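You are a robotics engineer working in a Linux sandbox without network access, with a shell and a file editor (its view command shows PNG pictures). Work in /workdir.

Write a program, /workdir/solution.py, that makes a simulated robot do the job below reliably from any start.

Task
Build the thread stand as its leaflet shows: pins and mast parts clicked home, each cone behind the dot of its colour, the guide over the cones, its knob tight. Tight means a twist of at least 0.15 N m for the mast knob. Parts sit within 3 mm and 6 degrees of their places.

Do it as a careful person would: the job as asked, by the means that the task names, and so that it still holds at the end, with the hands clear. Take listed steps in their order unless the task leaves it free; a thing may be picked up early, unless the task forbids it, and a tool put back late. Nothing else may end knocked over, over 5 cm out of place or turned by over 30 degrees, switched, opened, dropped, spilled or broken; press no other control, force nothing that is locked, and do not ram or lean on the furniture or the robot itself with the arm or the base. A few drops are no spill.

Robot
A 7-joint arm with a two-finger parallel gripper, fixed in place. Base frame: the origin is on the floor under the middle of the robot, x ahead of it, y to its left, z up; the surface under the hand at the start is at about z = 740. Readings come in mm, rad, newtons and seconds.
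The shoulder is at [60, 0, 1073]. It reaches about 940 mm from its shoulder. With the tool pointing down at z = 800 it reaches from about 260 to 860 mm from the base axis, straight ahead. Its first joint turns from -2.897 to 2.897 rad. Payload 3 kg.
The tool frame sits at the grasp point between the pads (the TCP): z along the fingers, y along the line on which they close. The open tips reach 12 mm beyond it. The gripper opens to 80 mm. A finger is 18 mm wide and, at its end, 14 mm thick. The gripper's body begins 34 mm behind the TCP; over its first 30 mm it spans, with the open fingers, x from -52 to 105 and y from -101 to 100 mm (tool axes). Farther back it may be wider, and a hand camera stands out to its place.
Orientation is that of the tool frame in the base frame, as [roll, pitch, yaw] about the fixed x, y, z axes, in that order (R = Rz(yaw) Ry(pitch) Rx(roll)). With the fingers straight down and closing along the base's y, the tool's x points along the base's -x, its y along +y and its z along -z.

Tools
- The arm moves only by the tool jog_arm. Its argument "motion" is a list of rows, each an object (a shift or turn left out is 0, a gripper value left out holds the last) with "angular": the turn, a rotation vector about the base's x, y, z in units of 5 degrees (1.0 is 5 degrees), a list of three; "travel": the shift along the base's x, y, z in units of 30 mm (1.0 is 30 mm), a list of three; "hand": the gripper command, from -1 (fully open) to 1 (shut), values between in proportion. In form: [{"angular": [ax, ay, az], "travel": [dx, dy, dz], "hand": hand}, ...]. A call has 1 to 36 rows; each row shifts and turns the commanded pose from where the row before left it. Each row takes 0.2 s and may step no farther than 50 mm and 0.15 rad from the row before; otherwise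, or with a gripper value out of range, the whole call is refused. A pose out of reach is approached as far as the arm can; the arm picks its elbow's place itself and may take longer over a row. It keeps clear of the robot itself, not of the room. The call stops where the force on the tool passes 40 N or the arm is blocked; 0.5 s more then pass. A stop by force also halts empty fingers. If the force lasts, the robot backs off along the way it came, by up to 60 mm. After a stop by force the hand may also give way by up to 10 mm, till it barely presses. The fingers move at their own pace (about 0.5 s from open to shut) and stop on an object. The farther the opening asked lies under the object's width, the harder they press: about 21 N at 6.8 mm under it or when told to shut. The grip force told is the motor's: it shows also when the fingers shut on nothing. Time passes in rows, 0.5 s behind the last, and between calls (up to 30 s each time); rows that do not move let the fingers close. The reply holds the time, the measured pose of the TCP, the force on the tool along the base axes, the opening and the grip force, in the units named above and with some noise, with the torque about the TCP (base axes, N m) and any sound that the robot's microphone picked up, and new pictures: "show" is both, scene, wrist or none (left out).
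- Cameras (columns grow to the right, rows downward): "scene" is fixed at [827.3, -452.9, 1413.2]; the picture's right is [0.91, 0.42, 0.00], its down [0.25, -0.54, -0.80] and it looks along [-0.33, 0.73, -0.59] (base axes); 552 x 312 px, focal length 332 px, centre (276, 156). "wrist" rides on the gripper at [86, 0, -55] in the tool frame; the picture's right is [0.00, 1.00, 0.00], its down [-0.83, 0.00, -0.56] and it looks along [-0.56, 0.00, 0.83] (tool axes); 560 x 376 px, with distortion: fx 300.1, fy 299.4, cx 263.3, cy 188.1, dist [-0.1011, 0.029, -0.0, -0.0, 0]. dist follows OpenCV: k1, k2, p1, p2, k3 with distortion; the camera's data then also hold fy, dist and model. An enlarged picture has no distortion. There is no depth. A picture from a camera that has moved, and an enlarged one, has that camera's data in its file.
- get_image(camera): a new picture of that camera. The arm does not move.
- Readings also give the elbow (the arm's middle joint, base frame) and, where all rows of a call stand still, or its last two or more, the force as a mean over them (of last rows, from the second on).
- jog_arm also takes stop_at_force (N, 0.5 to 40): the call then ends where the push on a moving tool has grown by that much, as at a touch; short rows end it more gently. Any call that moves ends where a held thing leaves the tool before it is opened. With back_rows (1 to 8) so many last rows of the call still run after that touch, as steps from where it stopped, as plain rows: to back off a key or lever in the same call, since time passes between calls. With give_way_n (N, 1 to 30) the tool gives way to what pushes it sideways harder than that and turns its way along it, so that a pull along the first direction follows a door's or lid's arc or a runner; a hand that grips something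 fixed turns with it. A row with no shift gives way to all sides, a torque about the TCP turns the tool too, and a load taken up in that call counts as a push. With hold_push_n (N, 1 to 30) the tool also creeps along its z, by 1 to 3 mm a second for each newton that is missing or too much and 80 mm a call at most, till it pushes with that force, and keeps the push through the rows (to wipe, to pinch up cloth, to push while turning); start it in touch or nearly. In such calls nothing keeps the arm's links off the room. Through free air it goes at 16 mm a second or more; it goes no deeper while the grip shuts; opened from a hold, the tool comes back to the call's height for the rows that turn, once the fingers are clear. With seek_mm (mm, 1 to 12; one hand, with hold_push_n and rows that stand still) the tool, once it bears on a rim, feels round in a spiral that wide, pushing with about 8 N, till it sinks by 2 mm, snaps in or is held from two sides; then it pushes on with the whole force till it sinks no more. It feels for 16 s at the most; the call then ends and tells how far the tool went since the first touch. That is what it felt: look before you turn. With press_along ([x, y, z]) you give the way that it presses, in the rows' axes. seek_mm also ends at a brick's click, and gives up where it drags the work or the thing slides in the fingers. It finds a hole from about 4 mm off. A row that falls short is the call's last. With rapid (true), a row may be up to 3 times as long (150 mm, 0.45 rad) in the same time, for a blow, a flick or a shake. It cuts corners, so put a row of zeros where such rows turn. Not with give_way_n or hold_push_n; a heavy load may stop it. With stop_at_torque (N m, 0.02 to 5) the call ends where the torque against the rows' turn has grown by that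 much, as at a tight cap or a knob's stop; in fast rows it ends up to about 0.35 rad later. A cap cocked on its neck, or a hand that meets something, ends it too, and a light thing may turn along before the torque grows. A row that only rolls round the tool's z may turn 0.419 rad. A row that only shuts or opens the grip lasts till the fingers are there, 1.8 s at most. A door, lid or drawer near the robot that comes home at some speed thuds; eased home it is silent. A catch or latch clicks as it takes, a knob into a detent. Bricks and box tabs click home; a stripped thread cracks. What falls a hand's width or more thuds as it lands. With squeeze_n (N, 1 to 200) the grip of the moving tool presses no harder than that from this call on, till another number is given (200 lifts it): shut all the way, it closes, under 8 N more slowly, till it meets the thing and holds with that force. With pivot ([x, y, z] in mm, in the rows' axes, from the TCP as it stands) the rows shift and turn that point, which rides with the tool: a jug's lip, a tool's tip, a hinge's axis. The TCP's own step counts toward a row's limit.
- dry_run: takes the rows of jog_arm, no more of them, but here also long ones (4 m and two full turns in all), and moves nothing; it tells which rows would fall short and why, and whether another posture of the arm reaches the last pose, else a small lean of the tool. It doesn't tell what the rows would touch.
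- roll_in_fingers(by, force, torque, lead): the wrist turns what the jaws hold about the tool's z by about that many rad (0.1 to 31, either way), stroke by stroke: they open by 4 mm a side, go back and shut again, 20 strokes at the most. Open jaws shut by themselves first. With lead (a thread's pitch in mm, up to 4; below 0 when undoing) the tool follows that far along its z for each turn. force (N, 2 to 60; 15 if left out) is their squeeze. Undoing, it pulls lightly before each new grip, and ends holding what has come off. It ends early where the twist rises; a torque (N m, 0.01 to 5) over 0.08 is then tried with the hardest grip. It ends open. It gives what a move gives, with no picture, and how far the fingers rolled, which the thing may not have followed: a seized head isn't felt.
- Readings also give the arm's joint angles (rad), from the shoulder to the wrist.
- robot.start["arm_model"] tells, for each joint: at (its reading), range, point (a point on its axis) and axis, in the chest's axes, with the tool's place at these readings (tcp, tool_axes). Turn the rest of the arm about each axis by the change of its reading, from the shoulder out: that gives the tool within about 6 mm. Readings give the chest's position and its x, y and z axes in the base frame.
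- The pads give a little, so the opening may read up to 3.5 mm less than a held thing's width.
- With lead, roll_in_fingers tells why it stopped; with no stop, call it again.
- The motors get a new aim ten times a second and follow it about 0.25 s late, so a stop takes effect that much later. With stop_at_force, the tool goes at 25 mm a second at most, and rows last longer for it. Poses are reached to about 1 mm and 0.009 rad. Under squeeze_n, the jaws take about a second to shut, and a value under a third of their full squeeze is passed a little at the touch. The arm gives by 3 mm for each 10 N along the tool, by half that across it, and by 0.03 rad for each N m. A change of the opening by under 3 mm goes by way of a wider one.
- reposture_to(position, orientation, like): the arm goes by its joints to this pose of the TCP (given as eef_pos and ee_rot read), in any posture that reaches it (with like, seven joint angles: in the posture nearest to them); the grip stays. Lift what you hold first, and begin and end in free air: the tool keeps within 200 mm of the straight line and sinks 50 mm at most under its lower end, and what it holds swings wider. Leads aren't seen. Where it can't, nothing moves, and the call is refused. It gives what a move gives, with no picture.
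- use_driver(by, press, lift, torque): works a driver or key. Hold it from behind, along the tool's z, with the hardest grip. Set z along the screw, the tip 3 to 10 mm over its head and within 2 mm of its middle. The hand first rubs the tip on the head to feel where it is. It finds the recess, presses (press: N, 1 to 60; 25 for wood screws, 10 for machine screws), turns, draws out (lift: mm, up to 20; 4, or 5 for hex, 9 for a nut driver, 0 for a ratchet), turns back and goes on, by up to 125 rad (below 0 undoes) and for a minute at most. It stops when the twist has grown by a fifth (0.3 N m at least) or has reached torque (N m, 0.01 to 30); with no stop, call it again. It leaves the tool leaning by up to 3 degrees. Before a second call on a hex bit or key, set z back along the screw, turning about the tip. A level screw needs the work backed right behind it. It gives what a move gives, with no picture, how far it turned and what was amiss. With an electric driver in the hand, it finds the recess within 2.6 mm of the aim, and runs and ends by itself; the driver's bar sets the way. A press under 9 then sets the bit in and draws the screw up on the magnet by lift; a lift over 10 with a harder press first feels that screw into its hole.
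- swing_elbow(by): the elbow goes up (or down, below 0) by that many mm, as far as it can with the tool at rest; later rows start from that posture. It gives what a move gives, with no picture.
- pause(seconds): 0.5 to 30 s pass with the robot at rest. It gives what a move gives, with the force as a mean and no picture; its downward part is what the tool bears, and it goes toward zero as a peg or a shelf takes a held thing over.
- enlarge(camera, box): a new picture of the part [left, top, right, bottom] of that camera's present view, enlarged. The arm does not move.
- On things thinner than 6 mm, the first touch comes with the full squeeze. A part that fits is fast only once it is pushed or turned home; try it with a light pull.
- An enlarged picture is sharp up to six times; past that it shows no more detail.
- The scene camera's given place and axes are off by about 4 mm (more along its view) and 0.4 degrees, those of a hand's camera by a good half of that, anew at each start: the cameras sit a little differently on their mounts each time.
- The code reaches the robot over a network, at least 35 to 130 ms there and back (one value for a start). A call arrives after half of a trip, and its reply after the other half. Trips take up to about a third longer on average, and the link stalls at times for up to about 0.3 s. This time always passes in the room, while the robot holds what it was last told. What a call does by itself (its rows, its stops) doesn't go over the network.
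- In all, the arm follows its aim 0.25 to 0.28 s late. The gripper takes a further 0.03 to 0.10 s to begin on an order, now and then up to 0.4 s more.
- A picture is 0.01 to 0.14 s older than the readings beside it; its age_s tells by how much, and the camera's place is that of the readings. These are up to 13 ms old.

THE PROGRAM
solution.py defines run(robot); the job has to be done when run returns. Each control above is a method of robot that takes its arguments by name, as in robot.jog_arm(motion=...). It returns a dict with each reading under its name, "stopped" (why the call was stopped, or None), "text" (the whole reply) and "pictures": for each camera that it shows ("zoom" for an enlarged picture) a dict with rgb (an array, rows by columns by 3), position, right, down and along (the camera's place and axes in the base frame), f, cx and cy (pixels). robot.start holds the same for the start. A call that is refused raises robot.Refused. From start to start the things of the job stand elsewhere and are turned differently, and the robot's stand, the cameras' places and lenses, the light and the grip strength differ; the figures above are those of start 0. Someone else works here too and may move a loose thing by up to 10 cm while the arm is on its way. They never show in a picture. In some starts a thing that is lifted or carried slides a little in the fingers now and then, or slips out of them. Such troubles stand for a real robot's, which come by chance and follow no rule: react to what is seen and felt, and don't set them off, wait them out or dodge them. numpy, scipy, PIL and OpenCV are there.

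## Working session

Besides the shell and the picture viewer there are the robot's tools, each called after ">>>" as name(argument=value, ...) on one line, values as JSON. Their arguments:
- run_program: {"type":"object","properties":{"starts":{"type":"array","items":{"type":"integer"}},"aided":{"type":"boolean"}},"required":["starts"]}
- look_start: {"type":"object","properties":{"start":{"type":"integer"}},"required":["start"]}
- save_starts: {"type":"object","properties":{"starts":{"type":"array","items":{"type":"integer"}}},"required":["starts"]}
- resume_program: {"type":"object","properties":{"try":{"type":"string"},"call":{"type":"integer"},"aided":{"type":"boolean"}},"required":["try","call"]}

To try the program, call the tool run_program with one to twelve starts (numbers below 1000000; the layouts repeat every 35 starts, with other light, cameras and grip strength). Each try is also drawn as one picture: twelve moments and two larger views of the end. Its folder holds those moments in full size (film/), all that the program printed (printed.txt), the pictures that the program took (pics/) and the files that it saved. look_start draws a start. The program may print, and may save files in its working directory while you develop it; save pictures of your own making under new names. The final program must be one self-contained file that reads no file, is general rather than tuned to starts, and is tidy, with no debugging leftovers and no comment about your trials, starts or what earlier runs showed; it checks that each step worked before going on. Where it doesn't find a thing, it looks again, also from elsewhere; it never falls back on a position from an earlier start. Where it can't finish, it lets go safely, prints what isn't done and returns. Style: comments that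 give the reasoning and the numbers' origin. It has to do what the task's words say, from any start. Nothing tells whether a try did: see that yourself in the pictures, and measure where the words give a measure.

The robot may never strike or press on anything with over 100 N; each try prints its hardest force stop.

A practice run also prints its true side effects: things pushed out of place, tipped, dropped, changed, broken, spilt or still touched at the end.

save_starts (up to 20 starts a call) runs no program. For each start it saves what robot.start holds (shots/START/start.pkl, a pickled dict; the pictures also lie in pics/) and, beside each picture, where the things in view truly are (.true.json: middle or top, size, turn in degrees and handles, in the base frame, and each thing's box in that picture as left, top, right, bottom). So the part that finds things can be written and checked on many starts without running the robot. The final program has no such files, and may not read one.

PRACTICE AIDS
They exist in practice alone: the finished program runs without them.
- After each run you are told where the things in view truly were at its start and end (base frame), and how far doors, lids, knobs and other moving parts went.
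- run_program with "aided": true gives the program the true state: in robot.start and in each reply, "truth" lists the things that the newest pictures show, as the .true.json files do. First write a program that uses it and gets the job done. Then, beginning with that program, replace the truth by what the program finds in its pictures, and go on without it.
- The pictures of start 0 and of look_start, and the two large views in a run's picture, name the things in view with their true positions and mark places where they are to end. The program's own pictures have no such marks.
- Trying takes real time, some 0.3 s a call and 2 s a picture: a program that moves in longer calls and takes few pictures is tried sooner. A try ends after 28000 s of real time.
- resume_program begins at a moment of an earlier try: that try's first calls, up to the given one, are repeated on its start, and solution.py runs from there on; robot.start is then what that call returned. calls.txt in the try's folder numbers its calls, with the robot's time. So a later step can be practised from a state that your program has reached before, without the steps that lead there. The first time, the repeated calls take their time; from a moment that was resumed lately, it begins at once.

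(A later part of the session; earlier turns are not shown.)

```bash
cd /workdir; cat src/h_plan.py src/f_world.py src/b_parts.py
```

```text
class Seat:
    """Where a part belongs.

    on: the thing that takes it; offset: its final place in that thing's frame; depth: how far above that
    it first meets the thing; push: the force that seats it; fall: how far it may slide by itself, down a pin.
    """

    def __init__(self, on, offset, depth, push=0.0, fall=0.0, axes=np.eye(3)):
        self.on, self.offset, self.depth, self.push, self.fall = on, pose(offset, axes), depth, push, fall

    @property
    def T(self):
        return self.on.T @ self.offset


class Step:
    """One part of the stand: its seat, the part as it will sit there, and for a cone the dot it goes behind."""

    def __init__(self, part, seat, dot=None):
        self.part, self.seat, self.dot = part, seat, dot
        self.thing = Thing(part, seat.T, 0.5)


def spins(part):
    return range(0, 360, 360 // part.sides if part.sides else 15)


class Grasp:
    """A tool pose that takes a part.

    way: what tells apart the holds that it gives; aside: how far the closing fingers first drag the part,
    as a vector; grounded: whether the tips are set on the ground before they close.
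    """

    def __init__(self, T, cost, way, aside, grounded):
        self.T, self.cost, self.way, self.aside, self.grounded = T, cost, way, aside, grounded
        self.opening = None


def on_pad(T, line):
    """For how many mm a line of points on a part, 1 mm apart, lies against the pads."""
    points = (line - T[:3, 3]) @ T[:3, :3]
    return ((np.abs(points[:, 0]) < 9) & (np.abs(points[:, 2] - 1.5) < 10.5)).sum()


def grasps(thing, floors, awkward):
    """The ways to take a part; upright and deep is cheap.

    Awkward ones are for a round part that is fenced in or at the end of the reach: the hand may then be
    canted, stand beside the part, take it by its top and stretch out almost fully.
    """
    part = thing.shape
    line = carry(thing.T, lattice([part.grip[0]], [part.grip[1]], np.arange(0.5, part.height)))
    pitches, cants, rises, offsets = range(-70, 71, 5), [0], [0], [0]
    if awkward:
        pitches, cants, rises, offsets = range(-35, 36, 5), range(-20, 21, 5), (0, 5, 10), (0, -10, 10, -20, 20)
    elif part in SLIM and thing.T[2, 2] < 0.7:
        pitches, rises = range(-100, 101, 5), range(0, 25 - int(part.grip[2]), -15)   # anywhere along it
    for spin, pitch, cant in itertools.product((90, 270) if part is GUIDE else spins(part), pitches, cants):
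        R = thing.T[:3, :3] @ turn(Z, spin) @ turn(X, cant) @ tool_axes(0, pitch)
        tilt, sideways = angle(R[:, 2], -Z), abs(90 - angle(R[:, 1], Z))
        if tilt > 62 or sideways > 25:
            continue
        flank = thing.T[:3, :3] @ turn(Z, spin) @ Y * part.width / 2
        for rise, offset in itertools.product(rises, offsets):
            # The hand pitches about the lower half of its pads, and rises till its tips clear the ground.
            aside = offset * unit(flank * (1, 1, 0))
            T = pose(carry(thing.T, part.grip + (rise - 6) * Z) - 6 * R[:, 2] + aside, R)
            if not reachable(T, 5 if awkward else 15):
                continue
            spread = part.width / 2 + np.linspace(0, 21 + abs(offset), 4)
            tips = carry(T, lattice((-9, 0, 9), np.r_[spread, -spread], [12]))[:, None] + lattice((-3, 3), (-3, 3), [0])
            lift = (ground(tips, floors) + 2.0 - tips[..., 2]).max()
            T = shifted(T, Z * max(0.0, lift))
            # A thin thing that lies flat is only caught with the tips set on the ground.
            grounded = part in SLIM and lift > 0
            contact = min(on_pad(shifted(T, -2 * grounded * Z), line + by)
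                          for by in (aside + flank, aside - flank, -np.sign(offset) * flank))
            if contact >= 5 + 3 * grounded:
                # A part that points away from the camera hides its own foot and its seat.
                cost = (0.6 * abs(pitch) + 1.5 * max(0, -20 - pitch) + 0.5 * tilt + sideways + 0.4 * max(0, -rise)
                        + 4 * max(0, 10 - contact) + 0.4 * abs(offset) + 8 * (not reachable(T, 9)))
                yield Grasp(T, cost, (spin if part is GUIDE else 0, pitch, rise), aside, grounded)


def plan_release(load, seat, things, roll):
    """The best (cost, tool pose) at which to let go of the load at its seat, or None."""
    part = load.shape
    if part is KNOB and seat.push and angle(load.T[:3, 2], -Z) > 8:
        return None    # it is turned about the tool's axis
    skin = hand_skin(part.width + 10)
    options = []
    for spin in spins(part):
        T = seat.T @ pose(axes=turn(Z, spin)) @ np.linalg.inv(load.T)
        if reachable(T) and reachable(shifted(T, Z * (seat.depth + 40))):
            # Room to roll either way is worth more than a short way; the knob needs it for its strokes.
            options.append((0.02 * abs(wrist_roll(T) - roll) + 0.2 * max(0, abs(wrist_roll(T) - 45) - 110), T))
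    best = None
    for cost, T in sorted(options, key=lambda option: option[0]):
        lowest = None
        for fall in np.arange(seat.fall, -1, -3.0):
            if not best or cost + 0.3 * fall < best[0]:
                spare = room(shifted(T, Z * fall), skin, things)
                if spare < 0:
                    break
                lowest = cost + 0.3 * fall + (0 if seat.fall > 5 else max(0, 4 - spare)), shifted(T, Z * fall)
        if lowest and (not best or lowest[0] < best[0]) and all(
                room(shifted(T, Z * up), skin, things) >= 0 for up in np.arange(seat.fall + 15, seat.depth + 40, 15)):
            best = lowest
    return best


APPROACH = 55.0   # the hand's last look is from this far back along its fingers


def backed(T, by=APPROACH):
    return shifted(T, -by * T[:3, 2])


def plan_grasp(thing, seat, floors, others, roll, avoid=(), least=0.0, awkward=False):
    """The best grasp from which a part can be put on a seat (if one is given), or None.

    avoid: tool poses that have failed; least: the room that the hand must have to spare.
    """
    part = thing.shape
    options = list(grasps(thing, floors, awkward))
    for grasp in options:
        failed = any(np.abs(grasp.T - bad)[:3, :3].max() < 0.3 for bad in avoid)
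        grasp.cost += 0.03 * abs(wrist_roll(grasp.T) - roll) + 30 * failed
    releases, best, best_cost = {}, None, np.inf
    for grasp in sorted(options, key=lambda grasp: grasp.cost):
        T = grasp.T
        way = [T] + [backed(T, by) for by in (15, 35, APPROACH)] + [shifted(T, Z * up) for up in (20, 40)]
        if grasp.cost >= best_cost:
            break
        if not all(reachable(U, 5) for U in way):
            continue
        dragged = carry(thing.T, part.hull) + grasp.aside + 2 * Z
        if grasp.aside.any() and any(other.distance(dragged).min() < 0 for other in floors + others):
            continue
        for gap, penalty in ((14, 0), (8, 8)):
            opening = min(80, round(part.width + gap + 2 * np.linalg.norm(grasp.aside)))
            skin = hand_skin(opening)
            if room(T, skin, others) < least or room(T, skin, [Thing(part, thing.T)] + floors) < 0:
                continue
            spare = min(room(U, skin, others) for U in way)
            cost = grasp.cost + penalty + 2.5 * max(0, 8 - spare)
            if spare < least or cost >= best_cost:
                continue
            if seat:
                if grasp.way not in releases:
                    releases[grasp.way] = plan_release(Thing(part, np.linalg.inv(T) @ thing.T), seat, floors + others, roll)
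                cost += releases[grasp.way][0] if releases[grasp.way] else np.inf
            if cost < best_cost:
                best, best_cost, grasp.opening = grasp, cost, opening
    return best
class Thing:
    """A shape at a pose. doubt: how far off that pose may be."""

    def __init__(self, shape, T, doubt=0.0):
        self.shape, self.T, self.doubt = shape, T, doubt
        self.hue = None           # of a cone's thread
        self.credit = math.inf    # for how many more troubles a part that has strayed is believed in

    @property
    def middle(self):
        return carry(self.T, self.shape.middle)

    def meets(self, low, high):
        """Whether its bounding box reaches into that one."""
        half = np.abs(self.T[:3, :3]) @ (self.shape.high - self.shape.low) / 2
        return bool((self.middle + half > low).all() and (self.middle - half < high).all())

    def distance(self, points):
        return self.shape.distance((points - self.T[:3, 3]) @ self.T[:3, :3])


def block(T, low, high, doubt=0.0):
    return Thing(Shape(boxes=[(low, high)], edged=False), T, doubt)


# The hand's body, the plug and the camera on it, and the wrist: low corner, high corner, room to keep.
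HAND = [((-33, -102, -100), (33, 102, -34), 4), ((-53, -35, -110), (-33, 35, -45), 5),
        ((33, -32, -110), (107, 32, -44), 6), ((-60, -60, -260), (60, 60, -100), 15)]
HAND_SKIN = np.vstack([np.insert(box_skin(low, high, 9 + room / 2), 3, room, 1) for low, high, room in HAND])


@functools.lru_cache(100)
def hand_skin(opening):
    """Points on the hand, in the tool frame, each with the room that it needs."""
    fingers = np.vstack([box_skin(low, high, 5) for low, high in finger_boxes(opening)])
    return np.vstack([np.insert(fingers, 3, 1.0, 1), HAND_SKIN])


def rooms(T, skin, things):
    """For each thing, how much more room than they need the hand and forearm have with the tool at T, up to 20."""
    points = np.vstack([carry(T, skin[:, :3]), forearm(T)])
    needs = np.r_[skin[:, 3], np.full(len(FOREARM), FOREARM_RADIUS)]
    low, high = (points - needs[:, None]).min(0) - 25, (points + needs[:, None]).max(0) + 25
    return np.array([min(20, (thing.distance(points) - needs).min() - thing.doubt) if thing.meets(low, high)
                     else 20 for thing in things])


def room(T, skin, things):
    return rooms(T, skin, things).min(initial=20)


def route(start, goal, skin, things):
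    """Poses that lead to the goal: straight if that is free, else over the top at the lowest free height."""
    ends = [(T[:3, 3], rooms(T, skin, things) - 1) for T in (start, goal)]

    def free(A, B, upright):
        for T in between(A, B, 15):
            # The hand may be close to a thing at either end; on its way it gains room, up to 12.
            need = np.min([np.minimum(at_end, 1) if upright else at_end + 0.2 * np.linalg.norm(T[:3, 3] - end)
                           for end, at_end in ends], 0)
            if not reachable(T, 3) or (rooms(T, skin, things) < np.minimum(need, 12)).any():
                return False
        return True

    if free(start, goal, False):
        return [goal]
    top = max(start[2, 3], goal[2, 3])
    for z in np.arange(top, max(top + 70, 1200), 25):
        up, over = (shifted(T, Z * (z - T[2, 3])) for T in (start, goal))
        if free(up, over, False) and free(start, up, True) and free(over, goal, True):
            return [up, over, goal]
    return None


def hidden(points, eye, things):
    """Which of the points the things hide from the eye."""
    covered = np.zeros(len(points), bool)
    if len(points):
        rays = points + np.r_[1.5:180:4, 190:300:20][:, None, None] * unit(eye - points)
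        low, high = rays[[0, -1]].min((0, 1)), rays[[0, -1]].max((0, 1))
        for thing in things:
            if thing.meets(low, high):
                covered |= (thing.distance(rays) < -0.3).any(0)
    return covered


# The kit, as measured with the hand camera. Heights count from the bench, which the task puts at 740.
BENCH = 740.0
BOARD_TOP = BENCH + 9
PLATE_TOP = BOARD_TOP + 23.2
PIN_PLACES = (-99, -33, 33, 99)  # along the plate; its frame lies in its top, in the middle of the pin row
DOT_ROW, MAST_ROW = -38, 54      # in front of and behind the pin row

BOARD = Shape(boxes=[((-400, -150, -9), (400, 150, 0))], step=10)
LEAFLET = Shape(boxes=[((-212, 0, 0), (212, 3, 299))], step=8)
LEAFLET_LEAN = 30
# Dots and holes place the plate better than its rim, which blurs into its side.
PLATE = Shape(boxes=[((-140, -50, -23.2), (140, 74, 0))], edged=False, squares=[(0, MAST_ROW, 0, 10.9)], step=1.5,
              rings=[(x, y, z, r) for x in PIN_PLACES for y, z, r in ((0, 0, 4.85), (DOT_ROW, 0.6, 7.25))])


class Rack(Shape):
    """A wooden block with slots along it that parts stand in."""

    paint = "wood"

    def __init__(self, length, slots):
        super().__init__(boxes=[((-length / 2, -16, 0), (length / 2, 16, 20.5))], step=3)
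        self.slots = slots
        self.core = lattice(np.linspace(4 - length / 2, length / 2 - 4, 12), (-11, 11), [20])


PIN_RACK, MAST_RACK = Rack(190, (-75, -25, 25, 75)), Rack(150, (-35, 35))


class Part(Shape):
    """A kind of part.

    paint: its colour class, None for steel; sides: in how many turns it fits, 0 for any; grip: where the
    fingers take it, as deep as the palm and the ground allow; width: their opening there; lies: its tilts
    when toppled.
    """

    def __init__(self, name, count, paint, sides, grip, width, lies, **geometry):
        super().__init__(**geometry)
        self.name, self.count, self.paint, self.sides = name, count, paint, sides
        self.grip, self.width, self.lies = np.array(grip, float), width, lies
        inside = lattice(*[np.linspace(a, b, int((b - a) / 2) + 2) for a, b in zip(self.low, self.high)])
        inside = inside[self.distance(inside) < -3]
        self.core = inside[np.linspace(0, len(inside) - 1, 40).astype(int)]
        self.hull = np.vstack([self.creases[::len(self.creases) // 50 + 1, :3], (0, 0, 0)])
        if len(self.profile) and np.diff(self.profile[:, 0]).max() > 50:
            self.hull = np.vstack([self.hull, self.skin(20)])   # its flank may lie on a rack or an edge


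PIN = Part("pin", 4, None, 0, (0, 0, 103), 8.7, [90],
           profile=[(0, 3.8), (0.8, 4.5), (117.5, 4.5), (123, 2.3)], rings=[(0, 0, 0.8, 4.5), (0, 0, 123, 2.3)])
HOLDER = Part("cone holder", 4, "dark", 0, (0, 0, 22), 29.8, [112, 180],
              profile=[(0, 24.9), (3.7, 24.9), (3.71, 16.4), (34, 12.7)],
              rings=[(0, 0, 0, 24.9), (0, 0, 3.7, 24.9), (0, 0, 3.71, 16.4), (0, 0, 34, 12.7), (0, 0, 34, 4.9)])
CONE = Part("cone", 4, "thread", 0, (0, 0, 48), 37.3, [96, 180], step=2.5,
            profile=[(0, 23), (6, 22.4), (65, 16.2), (69, 11), (75, 11)],
            rings=[(0, 0, 0, 23), (0, 0, 6, 22.4), (0, 0, 69, 11), (0, 0, 75, 11), (0, 0, 75, 8.3)])
CAP = Part("cap", 4, "white", 0, (0, 0, 13.5), 30.0, [90],
           profile=[(0, 15.8), (12, 15.8)], rings=[(0, 0, z, r) for z in (0, 12) for r in (15.8, 5.2)])
MAST = Part("black mast", 1, "dark", 4, (0, 0, 108), 16.8, [90], step=3,
            boxes=[post(10, 0, 18), post(16.7, 18, 134)], squares=[(0, 0, 134, 10.9)])
EXTENSION = Part("mast extension", 1, None, 4, (0, 0, 87), 9.4, [90], profile=[(106, 2.5), (113, 2.5), (114, 1.8)],
                 boxes=[post(10, 0, 94), post(8, 94, 105)], rings=[(0, 0, 114, 1.8)])
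# The guide's frame lies under its square hole; the bar is MAST_ROW in front of it, over the pins.
GUIDE = Part("guide", 1, "white", 1, (0, -9, 13.5), 21.4, [], step=3,
             boxes=[((-112, -62, 0), (112, -46, 14)), ((-11, -46, 0), (11, 11, 14))],
             rings=[(x, -MAST_ROW, z, 2.5) for x in PIN_PLACES for z in (0, 14)],
             squares=[(0, 0, z, 8.6) for z in (0, 14)])
KNOB = Part("knob", 1, "dark", 0, (0, 0, 17.5), 23.0, [90, 180], step=1.5,
            profile=[(0, 6), (1.7, 6), (1.71, 11.7), (15.7, 11.7)], rings=[(0, 0, 1.71, 11.7), (0, 0, 15.7, 11.6)])
SLIM = PIN, MAST, EXTENSION
PARTS = GUIDE, CONE, MAST, HOLDER, CAP, KNOB, PIN, EXTENSION   # those easiest to tell come first
```

```bash
cd /workdir; for s in 1 2 6; do echo "#### $s"; grep -vE "plan [0-9]+ .* NONE|target|discover [0-4] " runs/023_start$s/trace.txt | awk '/== 16/{p=1} p' | cut -c1-150 | head -60; done
```

```text
#### 1
== 16 black mast None cpu 190
  [319 597s] plan 138 black mast 0  PLATE roll -55 tilt 0 side 0 pitch 0 open 31 0.1s
  [322 601s] locate 139 MAST 1 q0.85 [242.9   8.1 -17.2] d [-0.1 -0.8 -0. ] tilt 0.0
  [322 601s] plan 140 black mast 0.0  PLATE roll 36 tilt 0 side 0 pitch 0 open 31 0.0s
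  [325 604s] locate 141 MAST 1 q0.83 [242.7   8.2 -17.2] d [-0.1  0.3 -0. ] tilt 0.0
  [325 604s] locate 142 MAST 2 q0.82 [242.6   9.  -17.2] d [ 0.6  0.6 -0. ] tilt 0.0
  [325 604s] plan 143 black mast 0.0  PLATE roll 35 tilt 0 side 0 pitch 0 open 31 0.1s
  [339 620s] held 144 q88/88 foot [ -0.5  -0.1 107.1] d [-0.7 -0.  -0.1] turn 0.4 w16.4
  [343 627s] DEV DROP row 3 of 6 [120.2  30.2 158.1]
black mast: the held thing left the tool
  [354 647s] SHORT row 1 [-0.05, 0.52, 0.4, 1.62, -0.23, 1.05, -2.45]
  [356 650s] discover 145 black mast True 1/1 [(100, -26, 12, 90)] [78, 78, 78, 77] 32s
  [356 650s] plan 146 black mast 0  None roll 29 tilt 5 side 1 pitch -85 open 31 0.1s
  [356 650s] plan 147 black mast 0.0  PLATE roll 123 tilt 0 side -0 pitch 0 open 31 0.0s
  [356 650s] plan 148 black mast 0  BOARD roll 29 tilt 5 side 1 pitch -85 open 31 0.1s
  [359 679s] locate 149 MAST 1 q0.79 [97.5 41.9 11.7] d [ 0.5  0.3 -0.8] tilt 90.8
  [359 679s] plan 150 black mast 0.0  BOARD roll 28 tilt 6 side 1 pitch -85 open 31 0.2s
  [362 685s] locate 151 MAST 1 q0.88 [97.1 43.  10.5] d [ 0.5  1.  -1.2] tilt 89.3
  [362 685s] locate 152 MAST 2 q0.80 [97.2 41.8 11.1] d [-0.8 -0.9  0.7] tilt 89.9
  [362 685s] plan 153 black mast 0.0  BOARD roll 29 tilt 5 side 1 pitch -85 open 31 0.1s
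  [379 704s] held 154 q55/80 foot [-102.1    0.2   14.7] d [-0.9  0.3  0.1] turn 1.0 w16.4
  [381 709s] ! jog_arm stopped in row 6: the force on the tool changed by as much as was asked; the commanded pose now lies on the row's line, as far 
  [383 712s] ! jog_arm None heard: thud at [481.1  91.4 916.8] F [0.4 0.3 0.2] w 26.2 
  [383 714s] plan 155 black mast 0  PLATE roll 33 tilt 0 side 0 pitch 0 open 31 0.0s
  [386 720s] locate 156 MAST 1 q0.08 [ 103.2 -164.1  -17.4] d [-0.1  0.   0. ] tilt 0.0
black mast: it is not where it was
  [398 735s] discover 157 black mast True 0/1 [] [38, 30, 28, 20] 35s
  [422 787s] discover 158 black mast True 0/1 [] [40, 40, 36, 36] 71s
  [431 830s] discover 159 black mast True 0/1 [] [34, 34, 28, 28] 27s
  [433 856s] SHORT row 1 [0.55, -0.48, 0.35, 2.59, 0.3, 1.12, 0.71]
  [456 881s] discover 160 black mast True 0/1 [] [26, 26, 24, 24] 73s
  [465 925s] discover 161 black mast True 0/1 [] [32, 28, 27, 27] 31s
  [489 985s] discover 162 black mast True 0/1 [] [29, 28, 27, 25] 116s
black mast: none is found that can be taken
  [501 1036s] discover 163 black mast True 1/1 [(-17, -242, -20, 89)] [42, 41, 40, 40] 41s
  [501 1036s] plan 164 black mast 0  None roll -62 tilt 39 side -2 pitch 50 open 31 0.2s
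  [501 1036s] plan 165 black mast 0.0  PLATE roll -57 tilt 0 side 0 pitch 0 open 31 0.0s
  [501 1036s] plan 166 black mast 0  BOARD roll -62 tilt 39 side -2 pitch 50 open 31 0.2s
  [504 1068s] locate 167 MAST 1 q0.08 [ -84.  -243.3  -21.4] d [-0.7 -1.1 -0.2] tilt 89.5
black mast: it is not where it was
  [512 1079s] SHORT row 1 [0.3, -0.59, -0.18, 2.88, -0.14, 0.84, -1.86]
  [517 1086s] discover 168 black mast True 0/1 [] [32, 30, 30, 30] 24s
  [541 1139s] discover 169 black mast True 1/1 [(82, -237, 38, 0)] [51, 51, 50, 50] 268s
  [541 1139s] plan 170 black mast 0  PLATE roll 192 tilt 0 side 0 pitch 0 open 31 0.1s
CRASH Traceback (most recent call last):
  File "solution.py", line 2246, in run
    try: _run(_Robot(robot))
         ~~~~^^^^^^^^^^^^^^^
  File "solution.py", line 2102, in run
    job.build()
    ~~~~~~~~~^^
  File "solution.py", line 2240, in _b
    for k in ONLY: self.fit(self.steps[k])
                   ~~~~~~~~^^^^^^^^^^^^^^^
  File "solution.py", line 2206, in _f
    print('==',_DROP['step'],step.part.name,step.dot,'cpu %.0f'%_time.process_time()); r=_fit(self,step)
                                                                                         ~~~~^^^^^^^^^^^
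  File "solution.py", line 1973, in fit
    if not self.persist(step.part, attempt, 14):
           ~~~~~~~~~~~~^^^^^^^^^^^^^^^^^^^^^^^^
#### 2
== 16 black mast None cpu 117
  [186 318s] plan 66 black mast 0  PLATE roll 110 tilt 0 side -0 pitch 0 open 31 0.0s
  [189 324s] locate 67 MAST 1 q0.85 [242.4  11.  -24. ] d [-0.5 -0.3 -0. ] tilt 0.0
  [189 324s] plan 68 black mast 0.0  PLATE roll 20 tilt 0 side -0 pitch 0 open 31 0.0s
  [192 327s] locate 69 MAST 1 q0.79 [242.5  11.4 -24. ] d [ 0.4  0.2 -0. ] tilt 0.0
  [192 327s] locate 70 MAST 2 q0.84 [242.5  11.  -24. ] d [-0.4 -0.2 -0. ] tilt 0.0
  [192 327s] plan 71 black mast 0.0  PLATE roll 20 tilt 0 side -0 pitch 0 open 31 0.1s
  [204 340s] held 72 q79/87 foot [ -1.3   2.2 107.4] d [-1.   1.3 -0.7] turn 1.4 w16.4
  [208 345s] DEV DROP row 1 of 6 [201.8  19.9 150.2]
black mast: the held thing left the tool
  [216 353s] held 73 q90/91 foot [ -1.5   1.  107.7] d [-0.2 -1.1  0.2] turn 0.7 w16.6
  [222 358s] held 75 q86/91 foot [ -1.2   0.5 107.7] d [ 0.3 -0.5  0. ] turn 0.2 w16.6
  [229 368s] press 4 {}  foot [  2.5  56.1 -16. ] F [ 0.9  0.3 -0.6] 
  [230 368s] ! jog_arm stopped in row 7: it sank and bears again, or is held from two sides; the commanded pose is now the measured one heard: snap at
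  [230 369s] press 8 {'rows': 36, 'seek_mm': 4} snap foot [  2.7  55.9 -21.4] F [ 0.4 -0.5 -0.3] stopped in row 7: it sank and bears again, or is held
  [231 372s] press 16 {} snap foot [  2.6  56.  -21.5] F [-4.  -5.5 15.2] 
== 17 mast extension None cpu 119
  [233 375s] plan 77 mast extension 0  MAST roll 25 tilt 0 side -0 pitch 0 open 23 0.0s
  [236 380s] locate 78 EXTENSION 1 q0.73 [312.6  11.4 -26.9] d [-0.  -0.1 -0. ] tilt 0.0
  [236 380s] plan 79 mast extension 0.0  MAST roll 25 tilt 0 side -0 pitch 0 open 23 0.0s
  [239 384s] locate 80 EXTENSION 1 q0.76 [312.4  11.4 -26.9] d [-0.2  0.2 -0. ] tilt 0.0
  [239 384s] locate 81 EXTENSION 2 q0.76 [312.4  11.4 -26.9] d [-0. -0.  0.] tilt 0.0
  [239 384s] plan 82 mast extension 0.0  MAST roll 25 tilt 0 side -0 pitch 0 open 23 0.1s
  [251 398s] held 83 q78/85 foot [-0.3 -0.3 87.6] d [ 0.5 -1.   0.3] turn 0.3 w9.6
  [254 401s] ! jog_arm None heard: thud at [621.5 364.6 965.5] F [1.  0.6 0.5] w 17.7 
  [255 403s] DEV DROP row 4 of 8 [156.1  33.9 189.4]
mast extension: the held thing left the tool
  [267 419s] discover 84 mast extension True 1/1 [(252, 49, -21, 90)] [88, 87, 81, 51] 58s
  [269 451s] SHORT row 1 [0.2, 0.72, 0.33, 1.44, -0.26, 0.88, -3.07]
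  [271 453s] locate 87 EXTENSION 1 q1.09 [195.3  51.4 -19.6] d [1.  0.3 1.3] tilt 94.5
  [274 458s] locate 88 EXTENSION 1 q0.98 [194.7  50.3 -23. ] d [-1.2 -0.3 -3.4] tilt 89.3
  [274 458s] locate 89 EXTENSION 2 q0.96 [194.5  50.2 -22.3] d [-0.3  0.   0.8] tilt 89.9
  [277 462s] locate 92 EXTENSION 1 q0.97 [194.4  49.9 -22.1] d [-0.3 -0.1  0.2] tilt 90.0
  [280 467s] locate 93 EXTENSION 1 q1.06 [194.9  51.  -20.3] d [1.1 0.4 1.8] tilt 94.0
  [280 467s] locate 94 EXTENSION 2 q0.98 [194.3  50.  -22.4] d [-1.1 -0.3 -2.1] tilt 90.0
mast extension: none is found that can be taken
  [286 474s] locate 97 EXTENSION 1 q1.09 [195.5  51.6 -19.2] d [1.9 0.3 3.2] tilt 94.8
  [289 479s] locate 98 EXTENSION 1 q0.99 [195.2  50.  -22.5] d [-1.2 -0.9 -3.3] tilt 88.4
  [289 479s] locate 99 EXTENSION 2 q0.96 [194.6  50.1 -22.5] d [-0.4  0.4 -0. ] tilt 89.9
  [292 483s] locate 102 EXTENSION 1 q0.99 [194.7  50.3 -22.9] d [ 0.2  0.1 -0.5] tilt 89.3
  [295 488s] locate 103 EXTENSION 1 q1.05 [195.   50.8 -20.8] d [0.6 0.1 2.2] tilt 93.5
  [295 488s] locate 104 EXTENSION 2 q0.97 [194.4  50.1 -22.3] d [-0.9 -0.  -1.5] tilt 89.9
mast extension: none is found that can be taken
  [301 495s] locate 107 EXTENSION 1 q1.06 [195.5  51.8 -18.8] d [1.9 0.4 3.5] tilt 95.0
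  [304 500s] locate 108 EXTENSION 1 q0.97 [195.3  50.1 -22.2] d [-1.2 -1.1 -3.3] tilt 87.8
  [304 500s] locate 109 EXTENSION 2 q0.97 [194.2  50.2 -22.2] d [-0.8  0.9 -0. ] tilt 90.0
  [307 504s] locate 112 EXTENSION 1 q0.98 [194.8  50.3 -22.9] d [ 0.5 -0.4 -0.7] tilt 89.3
  [310 509s] locate 113 EXTENSION 1 q1.06 [195.5  51.9 -18.2] d [1.7 0.6 4.7] tilt 95.4
  [310 509s] locate 114 EXTENSION 2 q0.95 [194.5  50.1 -22.1] d [-2.  -0.6 -3.9] tilt 90.0
mast extension: none is found that can be taken
  [316 516s] locate 117 EXTENSION 1 q1.05 [194.4  49.1 -23.8] d [-2.8 -1.2 -5.5] tilt 90.8
  [319 521s] locate 118 EXTENSION 1 q0.97 [194.5  50.  -22.5] d [0.7 0.6 1.2] tilt 89.7
  [319 521s] locate 119 EXTENSION 2 q0.98 [194.3  50.  -22.2] d [-0.1  0.1  0.3] tilt 90.0
  [322 524s] locate 122 EXTENSION 1 q0.97 [194.6  50.2 -22.7] d [ 0.4 -0.  -0.6] tilt 89.4
  [325 530s] locate 123 EXTENSION 1 q1.07 [195.2  51.  -20.3] d [1.  0.1 2.5] tilt 93.9
  [325 530s] locate 124 EXTENSION 2 q0.96 [194.3  50.1 -22.2] d [-1.3  0.  -2. ] tilt 90.0
mast extension: none is found that can be taken
  [337 547s] discover 125 mast extension True 1/1 [(251, 48, -22, 90)] [73, 73, 73, 73] 42s
  [340 580s] locate 128 EXTENSION 1 q0.93 [194.2  49.8 -21.9] d [0.3 0.6 0.4] tilt 90.3
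  [343 585s] locate 129 EXTENSION 1 q1.02 [195.3  50.6 -22.5] d [ 1.3 -0.1 -0.7] tilt 88.9
#### 6
== 16 black mast None cpu 120
  [179 290s] plan 50 black mast 0  PLATE roll 27 tilt 0 side -0 pitch 0 open 31 0.0s
  [182 295s] locate 51 MAST 1 q0.86 [240.5   6.8 -18.3] d [-0.1 -0.6 -0. ] tilt 0.0
  [182 295s] plan 52 black mast 0.0  PLATE roll -63 tilt 0 side -0 pitch 0 open 31 0.0s
  [185 298s] locate 53 MAST 1 q0.85 [240.8   7.  -18.3] d [ 0.3 -0.1  0. ] tilt 0.0
  [185 298s] locate 54 MAST 2 q0.85 [240.4   6.9 -18.3] d [-0.4  0.2  0. ] tilt 0.0
  [185 298s] plan 55 black mast 0.0  PLATE roll -64 tilt 0 side -0 pitch 0 open 31 0.0s
  [193 307s] held 56 q84/87 foot [ -0.5  -0.3 106.5] d [-0.2 -0.2 -1.3] turn 0.5 w16.4
  [197 312s] DEV DROP row 4 of 13 [167.   20.8 155.8]
black mast: the held thing left the tool
  [209 328s] discover 57 black mast True 1/1 [(222, 33, -13, 90)] [66, 65, 65, 62] 19s
  [212 348s] locate 60 MAST 1 q0.80 [155.3  32.7 -13.9] d [-0.2 -0.7 -1.2] tilt 89.5
  [215 354s] locate 61 MAST 1 q0.71 [153.9  33.8 -15.5] d [-0.2  1.7 -1.6] tilt 91.4
  [215 354s] locate 62 MAST 2 q0.68 [155.8  33.3 -12.5] d [ 1.  -1.7  3. ] tilt 89.8
  [218 357s] locate 65 MAST 1 q0.79 [153.4  34.2 -15.7] d [-0.1  0.7 -0.3] tilt 93.6
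  [221 362s] locate 66 MAST 1 q0.84 [154.8  32.6 -14.6] d [-0.2 -2.2  1.2] tilt 90.1
  [221 362s] locate 67 MAST 2 q0.67 [154.9  33.4 -12.9] d [0.6 0.6 1.7] tilt 89.8
black mast: none is found that can be taken
  [227 369s] locate 70 MAST 1 q0.84 [154.8  32.6 -14.4] d [-0.6 -0.5 -1.5] tilt 90.3
  [230 377s] locate 71 MAST 1 q0.63 [154.8  33.1  -9.9] d [0.3 0.4 4.5] tilt 91.3
  [230 377s] locate 72 MAST 2 q0.61 [154.9  33.6 -12.9] d [ 0.4  0.3 -2.9] tilt 89.7
  [233 380s] locate 75 MAST 1 q0.68 [152.7  31.9  -0.7] d [-2.8  0.4 12.2] tilt 94.1
  [236 386s] locate 76 MAST 1 q0.69 [154.7  33.6 -14.8] d [  2.6  -0.2 -14.1] tilt 90.1
  [236 386s] locate 77 MAST 2 q0.50 [155.   32.6 -12.2] d [-0.5 -0.9  2.6] tilt 90.0
black mast: none is found that can be taken
  [242 393s] locate 80 MAST 1 q0.71 [154.9  33.5 -14.2] d [ 0.6  0.8 -2. ] tilt 89.2
  [245 398s] locate 81 MAST 1 q0.87 [155.2  32.2 -15. ] d [-0.7 -1.2 -0.8] tilt 89.9
  [245 398s] locate 82 MAST 2 q0.71 [155.1  33.2 -13. ] d [0.7 0.8 2. ] tilt 89.7
  [248 401s] locate 85 MAST 1 q0.85 [155.1  32.2 -15. ] d [-0.8 -0.8 -2. ] tilt 89.9
  [251 407s] locate 86 MAST 1 q0.75 [155.   33.4 -13.9] d [0.8 1.  1.2] tilt 92.0
  [251 407s] locate 87 MAST 2 q0.73 [156.   33.1 -12.7] d [ 0.5 -0.9  1.1] tilt 89.9
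black mast: none is found that can be taken
  [257 413s] locate 90 MAST 1 q0.70 [155.2  33.2 -13.5] d [-0.5  0.6 -0.8] tilt 89.7
  [260 419s] locate 91 MAST 1 q0.87 [155.1  32.3 -14.8] d [-0.7 -0.5 -1.3] tilt 89.9
  [260 419s] locate 92 MAST 2 q0.75 [155.5  33.1 -13.2] d [0.8 0.2 1.6] tilt 89.7
  [263 422s] locate 95 MAST 1 q0.87 [155.   32.3 -14.7] d [-0.9 -0.2 -1.5] tilt 90.2
  [266 427s] locate 96 MAST 1 q0.68 [155.3  33.8 -14.1] d [1.3 0.8 0.6] tilt 87.9
  [266 427s] locate 97 MAST 2 q0.69 [154.8  33.  -12.9] d [-0.9 -0.1  1.2] tilt 89.9
black mast: none is found that can be taken
  [278 444s] discover 98 black mast True 1/1 [(223, 33, -13, 90)] [60, 60, 51, 46] 20s
  [281 460s] locate 101 MAST 1 q0.67 [156.2  32.8 -15.6] d [-0.2 -0.7 -3.5] tilt 90.0
  [284 467s] locate 102 MAST 1 q0.74 [155.5  33.  -13. ] d [-0.3  0.6  2.6] tilt 92.2
  [284 467s] locate 103 MAST 2 q0.62 [156.2  33.2 -13.3] d [ 0.6 -0.4 -0.3] tilt 89.7
  [287 470s] locate 106 MAST 1 q0.70 [155.4  33.3 -13.5] d [-0.5  0.6 -0.2] tilt 89.6
  [289 474s] SHORT row 1 [0.0, 0.45, 0.37, 1.9, -0.2, 0.69, -3.19]
  [291 477s] locate 107 MAST 1 q0.87 [155.1  32.1 -14.9] d [-1.1 -0.6 -1.4] tilt 90.0
  [291 477s] locate 108 MAST 2 q0.74 [155.9  33.1 -12.7] d [1.3 0.1 2.2] tilt 89.9
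black mast: none is found that can be taken
  [297 484s] locate 111 MAST 1 q0.86 [155.1  32.5 -15. ] d [-1.   0.2 -2.3] tilt 89.9
  [300 489s] locate 112 MAST 1 q0.76 [153.9  33.7 -14.8] d [0.  1.7 0.2] tilt 90.4
  [300 489s] locate 113 MAST 2 q0.73 [155.8  33.3 -13.1] d [ 1.  -1.6  1.7] tilt 89.8
  [303 492s] locate 116 MAST 1 q0.71 [154.9  33.4 -13.5] d [-0.5  0.7 -0.4] tilt 89.7
  [306 497s] locate 117 MAST 1 q0.87 [155.   32.  -15.2] d [-0.9 -1.1 -1.6] tilt 89.8
  [306 497s] locate 118 MAST 2 q0.72 [155.9  33.2 -12.4] d [1.5 0.2 2.8] tilt 89.9
black mast: none is found that can be taken
  [312 504s] locate 121 MAST 1 q0.86 [154.9  32.2 -14.7] d [0.1 0.1 0.4] tilt 90.3
  [315 509s] locate 122 MAST 1 q0.71 [155.4  33.8 -13.9] d [1.5 0.8 0.8] tilt 87.9
  [315 509s] locate 123 MAST 2 q0.63 [155.8  33.5 -12.5] d [ 0.1 -0.6  1.4] tilt 90.0
  [318 512s] locate 126 MAST 1 q0.67 [154.6  33.6 -14.2] d [-0.8  0.9 -1.7] tilt 88.6
  [321 517s] locate 127 MAST 1 q0.87 [154.9  32.3 -14.5] d [-0.7 -1.2 -0.3] tilt 90.2
```

```bash
cd /workdir; cat src/d_arm.py; cat dev/sub.py
```

```text
class Trouble(Exception):
    """A step went wrong in a way that looking again may mend."""


class Lost(Exception):
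    """A part can't be found, however long the hunt."""


SHOULDER = np.array([60.0, 0.0, 1073.0])
FINGERS_DOWN = np.diag([-1.0, 1.0, -1.0])
FOREARM, FOREARM_RADIUS = lattice((0, -50, -100, -150), (-50, 0, 50)), 55


def tool_axes(heading, lean=0.0):
    """Fingers down and the camera looking along the heading; a lean above 0 tips the fingers that way."""
    return turn(Z, heading) @ turn(Y, -lean) @ FINGERS_DOWN


def wrist_roll(T):
    """How far the hand is turned from facing away from the shoulder; the last joint allows -119 to 209."""
    level = swing(T[:3, 2], -Z) @ T[:3, :3]
    return wrap(bearing(-level[:, 0]) - bearing(T[:3, 3] - SHOULDER) - 45) + 45


def wrist_point(T):
    """Where forearm and wrist meet: by the arm model 207 behind the TCP and 88 off the tool's axis."""
    behind = T[:3, 3] - 207 * T[:3, 2]
    outward = unit((behind - SHOULDER) * (1, 1, 0))
    return behind - 88 * unit(outward - (outward @ T[:3, 2]) * T[:3, 2])


def forearm_axes(wrist, lower=0.0):
    """Along the forearm, turned that many degrees down; to its left; and its underside.

    The forearm is 393 long and the upper arm 327; the elbow is taken to stand straight up.
    """
    x, y, z = wrist - SHOULDER
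    level, span = math.hypot(x, y), math.hypot(x, y, z)
    dip = math.acos(min(1.0, (span ** 2 + 393 ** 2 - 327 ** 2) / (2 * 393 * span))) - math.atan2(z, level)
    c, s, x, y = math.cos(dip + math.radians(lower)), math.sin(dip + math.radians(lower)), x / level, y / level
    return np.array([[c * x, c * y, -s], [-y, x, 0], [-s * x, -s * y, -c]])


def forearm(T):
    wrist = wrist_point(T)
    return wrist + FOREARM @ forearm_axes(wrist)[:2]


def reachable(T, spare=15.0):
    """Whether the arm can put the tool there; spare: mm to keep in hand, and a like share of the joints' range."""
    wrist = wrist_point(T)
    # The arm is straight with its wrist 719 from the shoulder, and folded at 230.
    if not 235 + spare < math.dist(wrist, SHOULDER) < 719 - spare:
        return False
    # The hand has to hang under the fifth joint's axis, which dips 12 degrees more than the forearm.
    # In line with it, the wrist rolls over and ends up against its stops.
    axes = forearm_axes(wrist, 12)
    _, left, under = axes @ T[:3, 2]
    if under < 0.03 + 0.008 * spare + 0.25 * abs(left):
        return False
    rolls = wrist_roll(T), math.degrees(math.atan2(-axes[0] @ T[:3, 1], -axes[0] @ T[:3, 0]))
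    return all(abs(wrap(roll - 45)) < 162 - spare / 2 for roll in rolls)


def between(A, B, step):
    """Poses from A to B, a row apart. The hand rolls the way that its last joint allows."""
    headings = [wrist_roll(T) + bearing(T[:3, 3] - SHOULDER) for T in (A, B)]
    leans = [Rotation.from_matrix(swing(-Z, T[:3, 2])).as_rotvec() for T in (A, B)]
    turning = np.hypot(np.radians(headings[1] - headings[0]), np.linalg.norm(leans[1] - leans[0]))
    count = int(max(np.linalg.norm(B[:3, 3] - A[:3, 3]) / step, turning / min(0.125, step / 100))) + 1
    return [pose(A[:3, 3] + s * (B[:3, 3] - A[:3, 3]),
                 Rotation.from_rotvec(leans[0] + s * (leans[1] - leans[0])).as_matrix()
                 @ tool_axes(headings[0] + s * (headings[1] - headings[0])))
            for s in np.arange(1, count + 1) / count]


class Arm:
    """The robot's controls, in poses."""

    def __init__(self, robot):
        self.robot = robot
        self.mount, self.white, self.leeway = np.zeros(6), None, 0.0
        self.snapped = False    # whether a snap was heard since this was last cleared
        self.note(robot.start)
        self.first = self.T, robot.start["pictures"]["wrist"]
        self.at_rest = True

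    def note(self, reply):
        self.reply = reply
        self.T = pose(reply["eef_pos"], Rotation.from_euler("xyz", reply["ee_rot"]).as_matrix())
        self.opening = reply["grip_width"]
        self.snapped |= "snap" in reply.get("text", "")
        return reply

    @property
    def place(self):
        return self.T[:3, 3]

    @property
    def empty(self):
        """Shut fingers with nothing between them."""
        return self.opening < 3

    def jog(self, rows, **options):
        self.at_rest = False
        return self.note(self.robot.jog_arm(motion=rows, **options))

    def rest(self):
        """The arm creeps by up to 1 mm more after a move; pictures and fine moves wait for that."""
        if not self.at_rest:
            self.note(self.robot.pause(seconds=0.5))
            self.at_rest = True

    def follow(self, poses, opening=None, step=45.0, **options):
        """Go through the poses; give why the arm stopped early, if it did."""
        way = [self.T]
        for goal in poses:
            # The arm follows 0.25 s late: still rows keep it from cutting the corner.
            way += way[-1:] * 2 * (len(way) > 1) + between(way[-1], goal, step)
        rows = [{"travel": list((B[:3, 3] - A[:3, 3]) / 30), "angular": list(rotation(A, B) / 5)}
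                for A, B in zip(way, way[1:])]
        if opening is not None:
            rows[0]["hand"] = 1 - opening / 40
        for first in range(0, len(rows), 36):
            if self.jog(rows[first:first + 36], **options)["stopped"]:
                return self.reply["stopped"]
            goal = way[min(first + 36, len(rows))]
            if "out of reach" in self.reply["text"] and (math.dist(goal[:3, 3], self.place) > 6
                                                         or np.linalg.norm(rotation(self.T, goal)) > 4):
                return "the arm falls short"
        return None

    def move(self, *poses, **options):
        stopped = self.follow(poses, **options)
        if stopped:
            raise Trouble(stopped)

    def settle(self, T, within=0.6, point=np.zeros(3)):
        """Correct until a point riding with the tool is level with its place; each move errs by about 1 mm."""
        for _ in range(5):
            self.rest()
            off = carry(T, point) - carry(self.T, point)
            askew = np.linalg.norm(rotation(self.T, T)) > 0.7
            if np.linalg.norm(off[:2]) < within and abs(off[2]) < within + 0.7 and not askew:
                return
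            if askew:
                self.move(T, step=20)
            else:
                self.move(shifted(self.T, off), step=20)

    def tidy_posture(self):
        """Move by move the elbow drifts sideways and the shoulder winds up, till a joint is at its stop."""
        outward, left, _ = forearm_axes(wrist_point(self.T))
        if abs((self.reply["elbow"] - SHOULDER) @ left) > 60:
            self.at_rest = False
            self.note(self.robot.swing_elbow(by=150))
        first, second = np.degrees(self.reply["joint angles"][:2])
        # With the upper arm upright, the first and third joints turn against each other and the hand stays put.
        if abs(wrap(first - bearing(outward))) > 35 and abs(second) < 12:
            self.reposture(self.T)

    def unwind(self):
        """Should the wrist or the shoulder have rolled over after all, set them right, high above the bench."""
        first, _, _, _, fifth, sixth, _ = np.degrees(self.reply["joint angles"])
        heading = bearing(self.place - SHOULDER)
        if abs(wrap(first - heading)) > 100 or abs(fifth) > 100 or sixth < -10:
            self.follow([shifted(self.T, Z * max(0, BENCH + 440 - self.place[2]))])
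            if self.place[2] > BENCH + 340:
                self.reposture(pose(SHOULDER + turn(Z, heading) @ (520, 0, 100), tool_axes(heading)))

    def reposture(self, T):
        """Go there by the joints, to the posture with the elbow up and the wrist unrolled."""
        usual = np.radians([bearing(wrist_point(T) - SHOULDER), 0, 0, 115, 0, 70, -wrist_roll(T)])
        self.at_rest = False
        self.note(self.robot.reposture_to(position=list(T[:3, 3]), like=list(usual),
                                          orientation=list(Rotation.from_matrix(T[:3, :3]).as_euler("xyz"))))

    def grip(self, opening):
        self.jog([{"hand": 1 - min(opening, 80) / 40}])

    def press(self, force, rows=10, **options):
        """Creep straight down until the tool pushes with that force."""
        self.jog([{}] * rows, hold_push_n=force, press_along=[0, 0, -1], **options)

    def roll(self, by, **options):
        """Turn the knob between the fingers; its stud is 5 thick, an M5 with a pitch of 0.8."""
        return self.note(self.robot.roll_in_fingers(by=by, force=20, lead=0.8 * np.sign(by), **options))

    def tighten(self):
        """Turn till the twist is well over the 0.15 N m asked for; give the angle that took, 0 if it never is."""
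        rolled = 0.0
        for _ in range(5):
            rolled += abs(self.roll(31, torque=0.25)["fingers rolled"])
            if self.reply["stopped"]:
                return max(rolled, 0.01) * ("torque asked for" in self.reply["stopped"])
        return 0.0

    def camera(self, T=None):
        """The hand camera as it is with the tool at T."""
        camera = Camera(self.first[1], self.mount)
        motion = (self.T if T is None else T) @ np.linalg.inv(self.first[0])
        camera.eye, camera.axes = carry(motion, camera.eye), motion[:3, :3] @ camera.axes
        return camera

    def look(self, points=None, screen=()):
        """A hand camera picture, enlarged (sharp up to six times) to just hold the points."""
        self.rest()
        if points is None:
            picture = self.robot.get_image(camera="wrist")["pictures"]["wrist"]
        else:
            camera = self.camera()
            pixels = np.clip(camera.project(points), 0, camera.size)
            low, high = pixels.min(0), pixels.max(0)
            half = camera.size / 2 * np.clip(((high - low) / camera.size).max(), 1 / 6, 1)
            middle = np.clip((low + high) / 2, half, camera.size - half)
            box = np.r_[middle - half, middle + half]
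            picture = self.robot.enlarge(camera="wrist", box=[float(v) for v in box])["pictures"]["zoom"]
        view = View(picture, self.mount, self.T, self.opening)
        view.white, view.leeway, view.screen = self.white, self.leeway, list(screen)
        return view

    def facing(self, target, heading, dip, distance):
        """The tool pose at which the camera looks at the target along a heading, dip degrees down."""
        T = pose(axes=tool_axes(heading, 55.8 - dip))   # the camera dips 55.8 with the fingers straight down
        camera = self.camera(T)
        return shifted(T, target - distance * camera.axes[:, 2] - camera.eye)


def around(shape, T, margin):
    """The corners of a part's box, with a margin."""
    return carry(T, lattice(*zip(shape.low - margin, shape.high + margin)))


def sub(f,a,b):
    f='/workdir/src/'+f if '/' not in f else f
    s=open(f).read(); assert s.count(a)==1,(f,a,s.count(a)); open(f,'w').write(s.replace(a,b))
def cut(f,a,b,new):
    f='/workdir/src/'+f if '/' not in f else f
    s=open(f).read(); i=s.index(a); j=s.index(b,i+1) if b else len(s); open(f,'w').write(s[:i]+new+s[j:])
```

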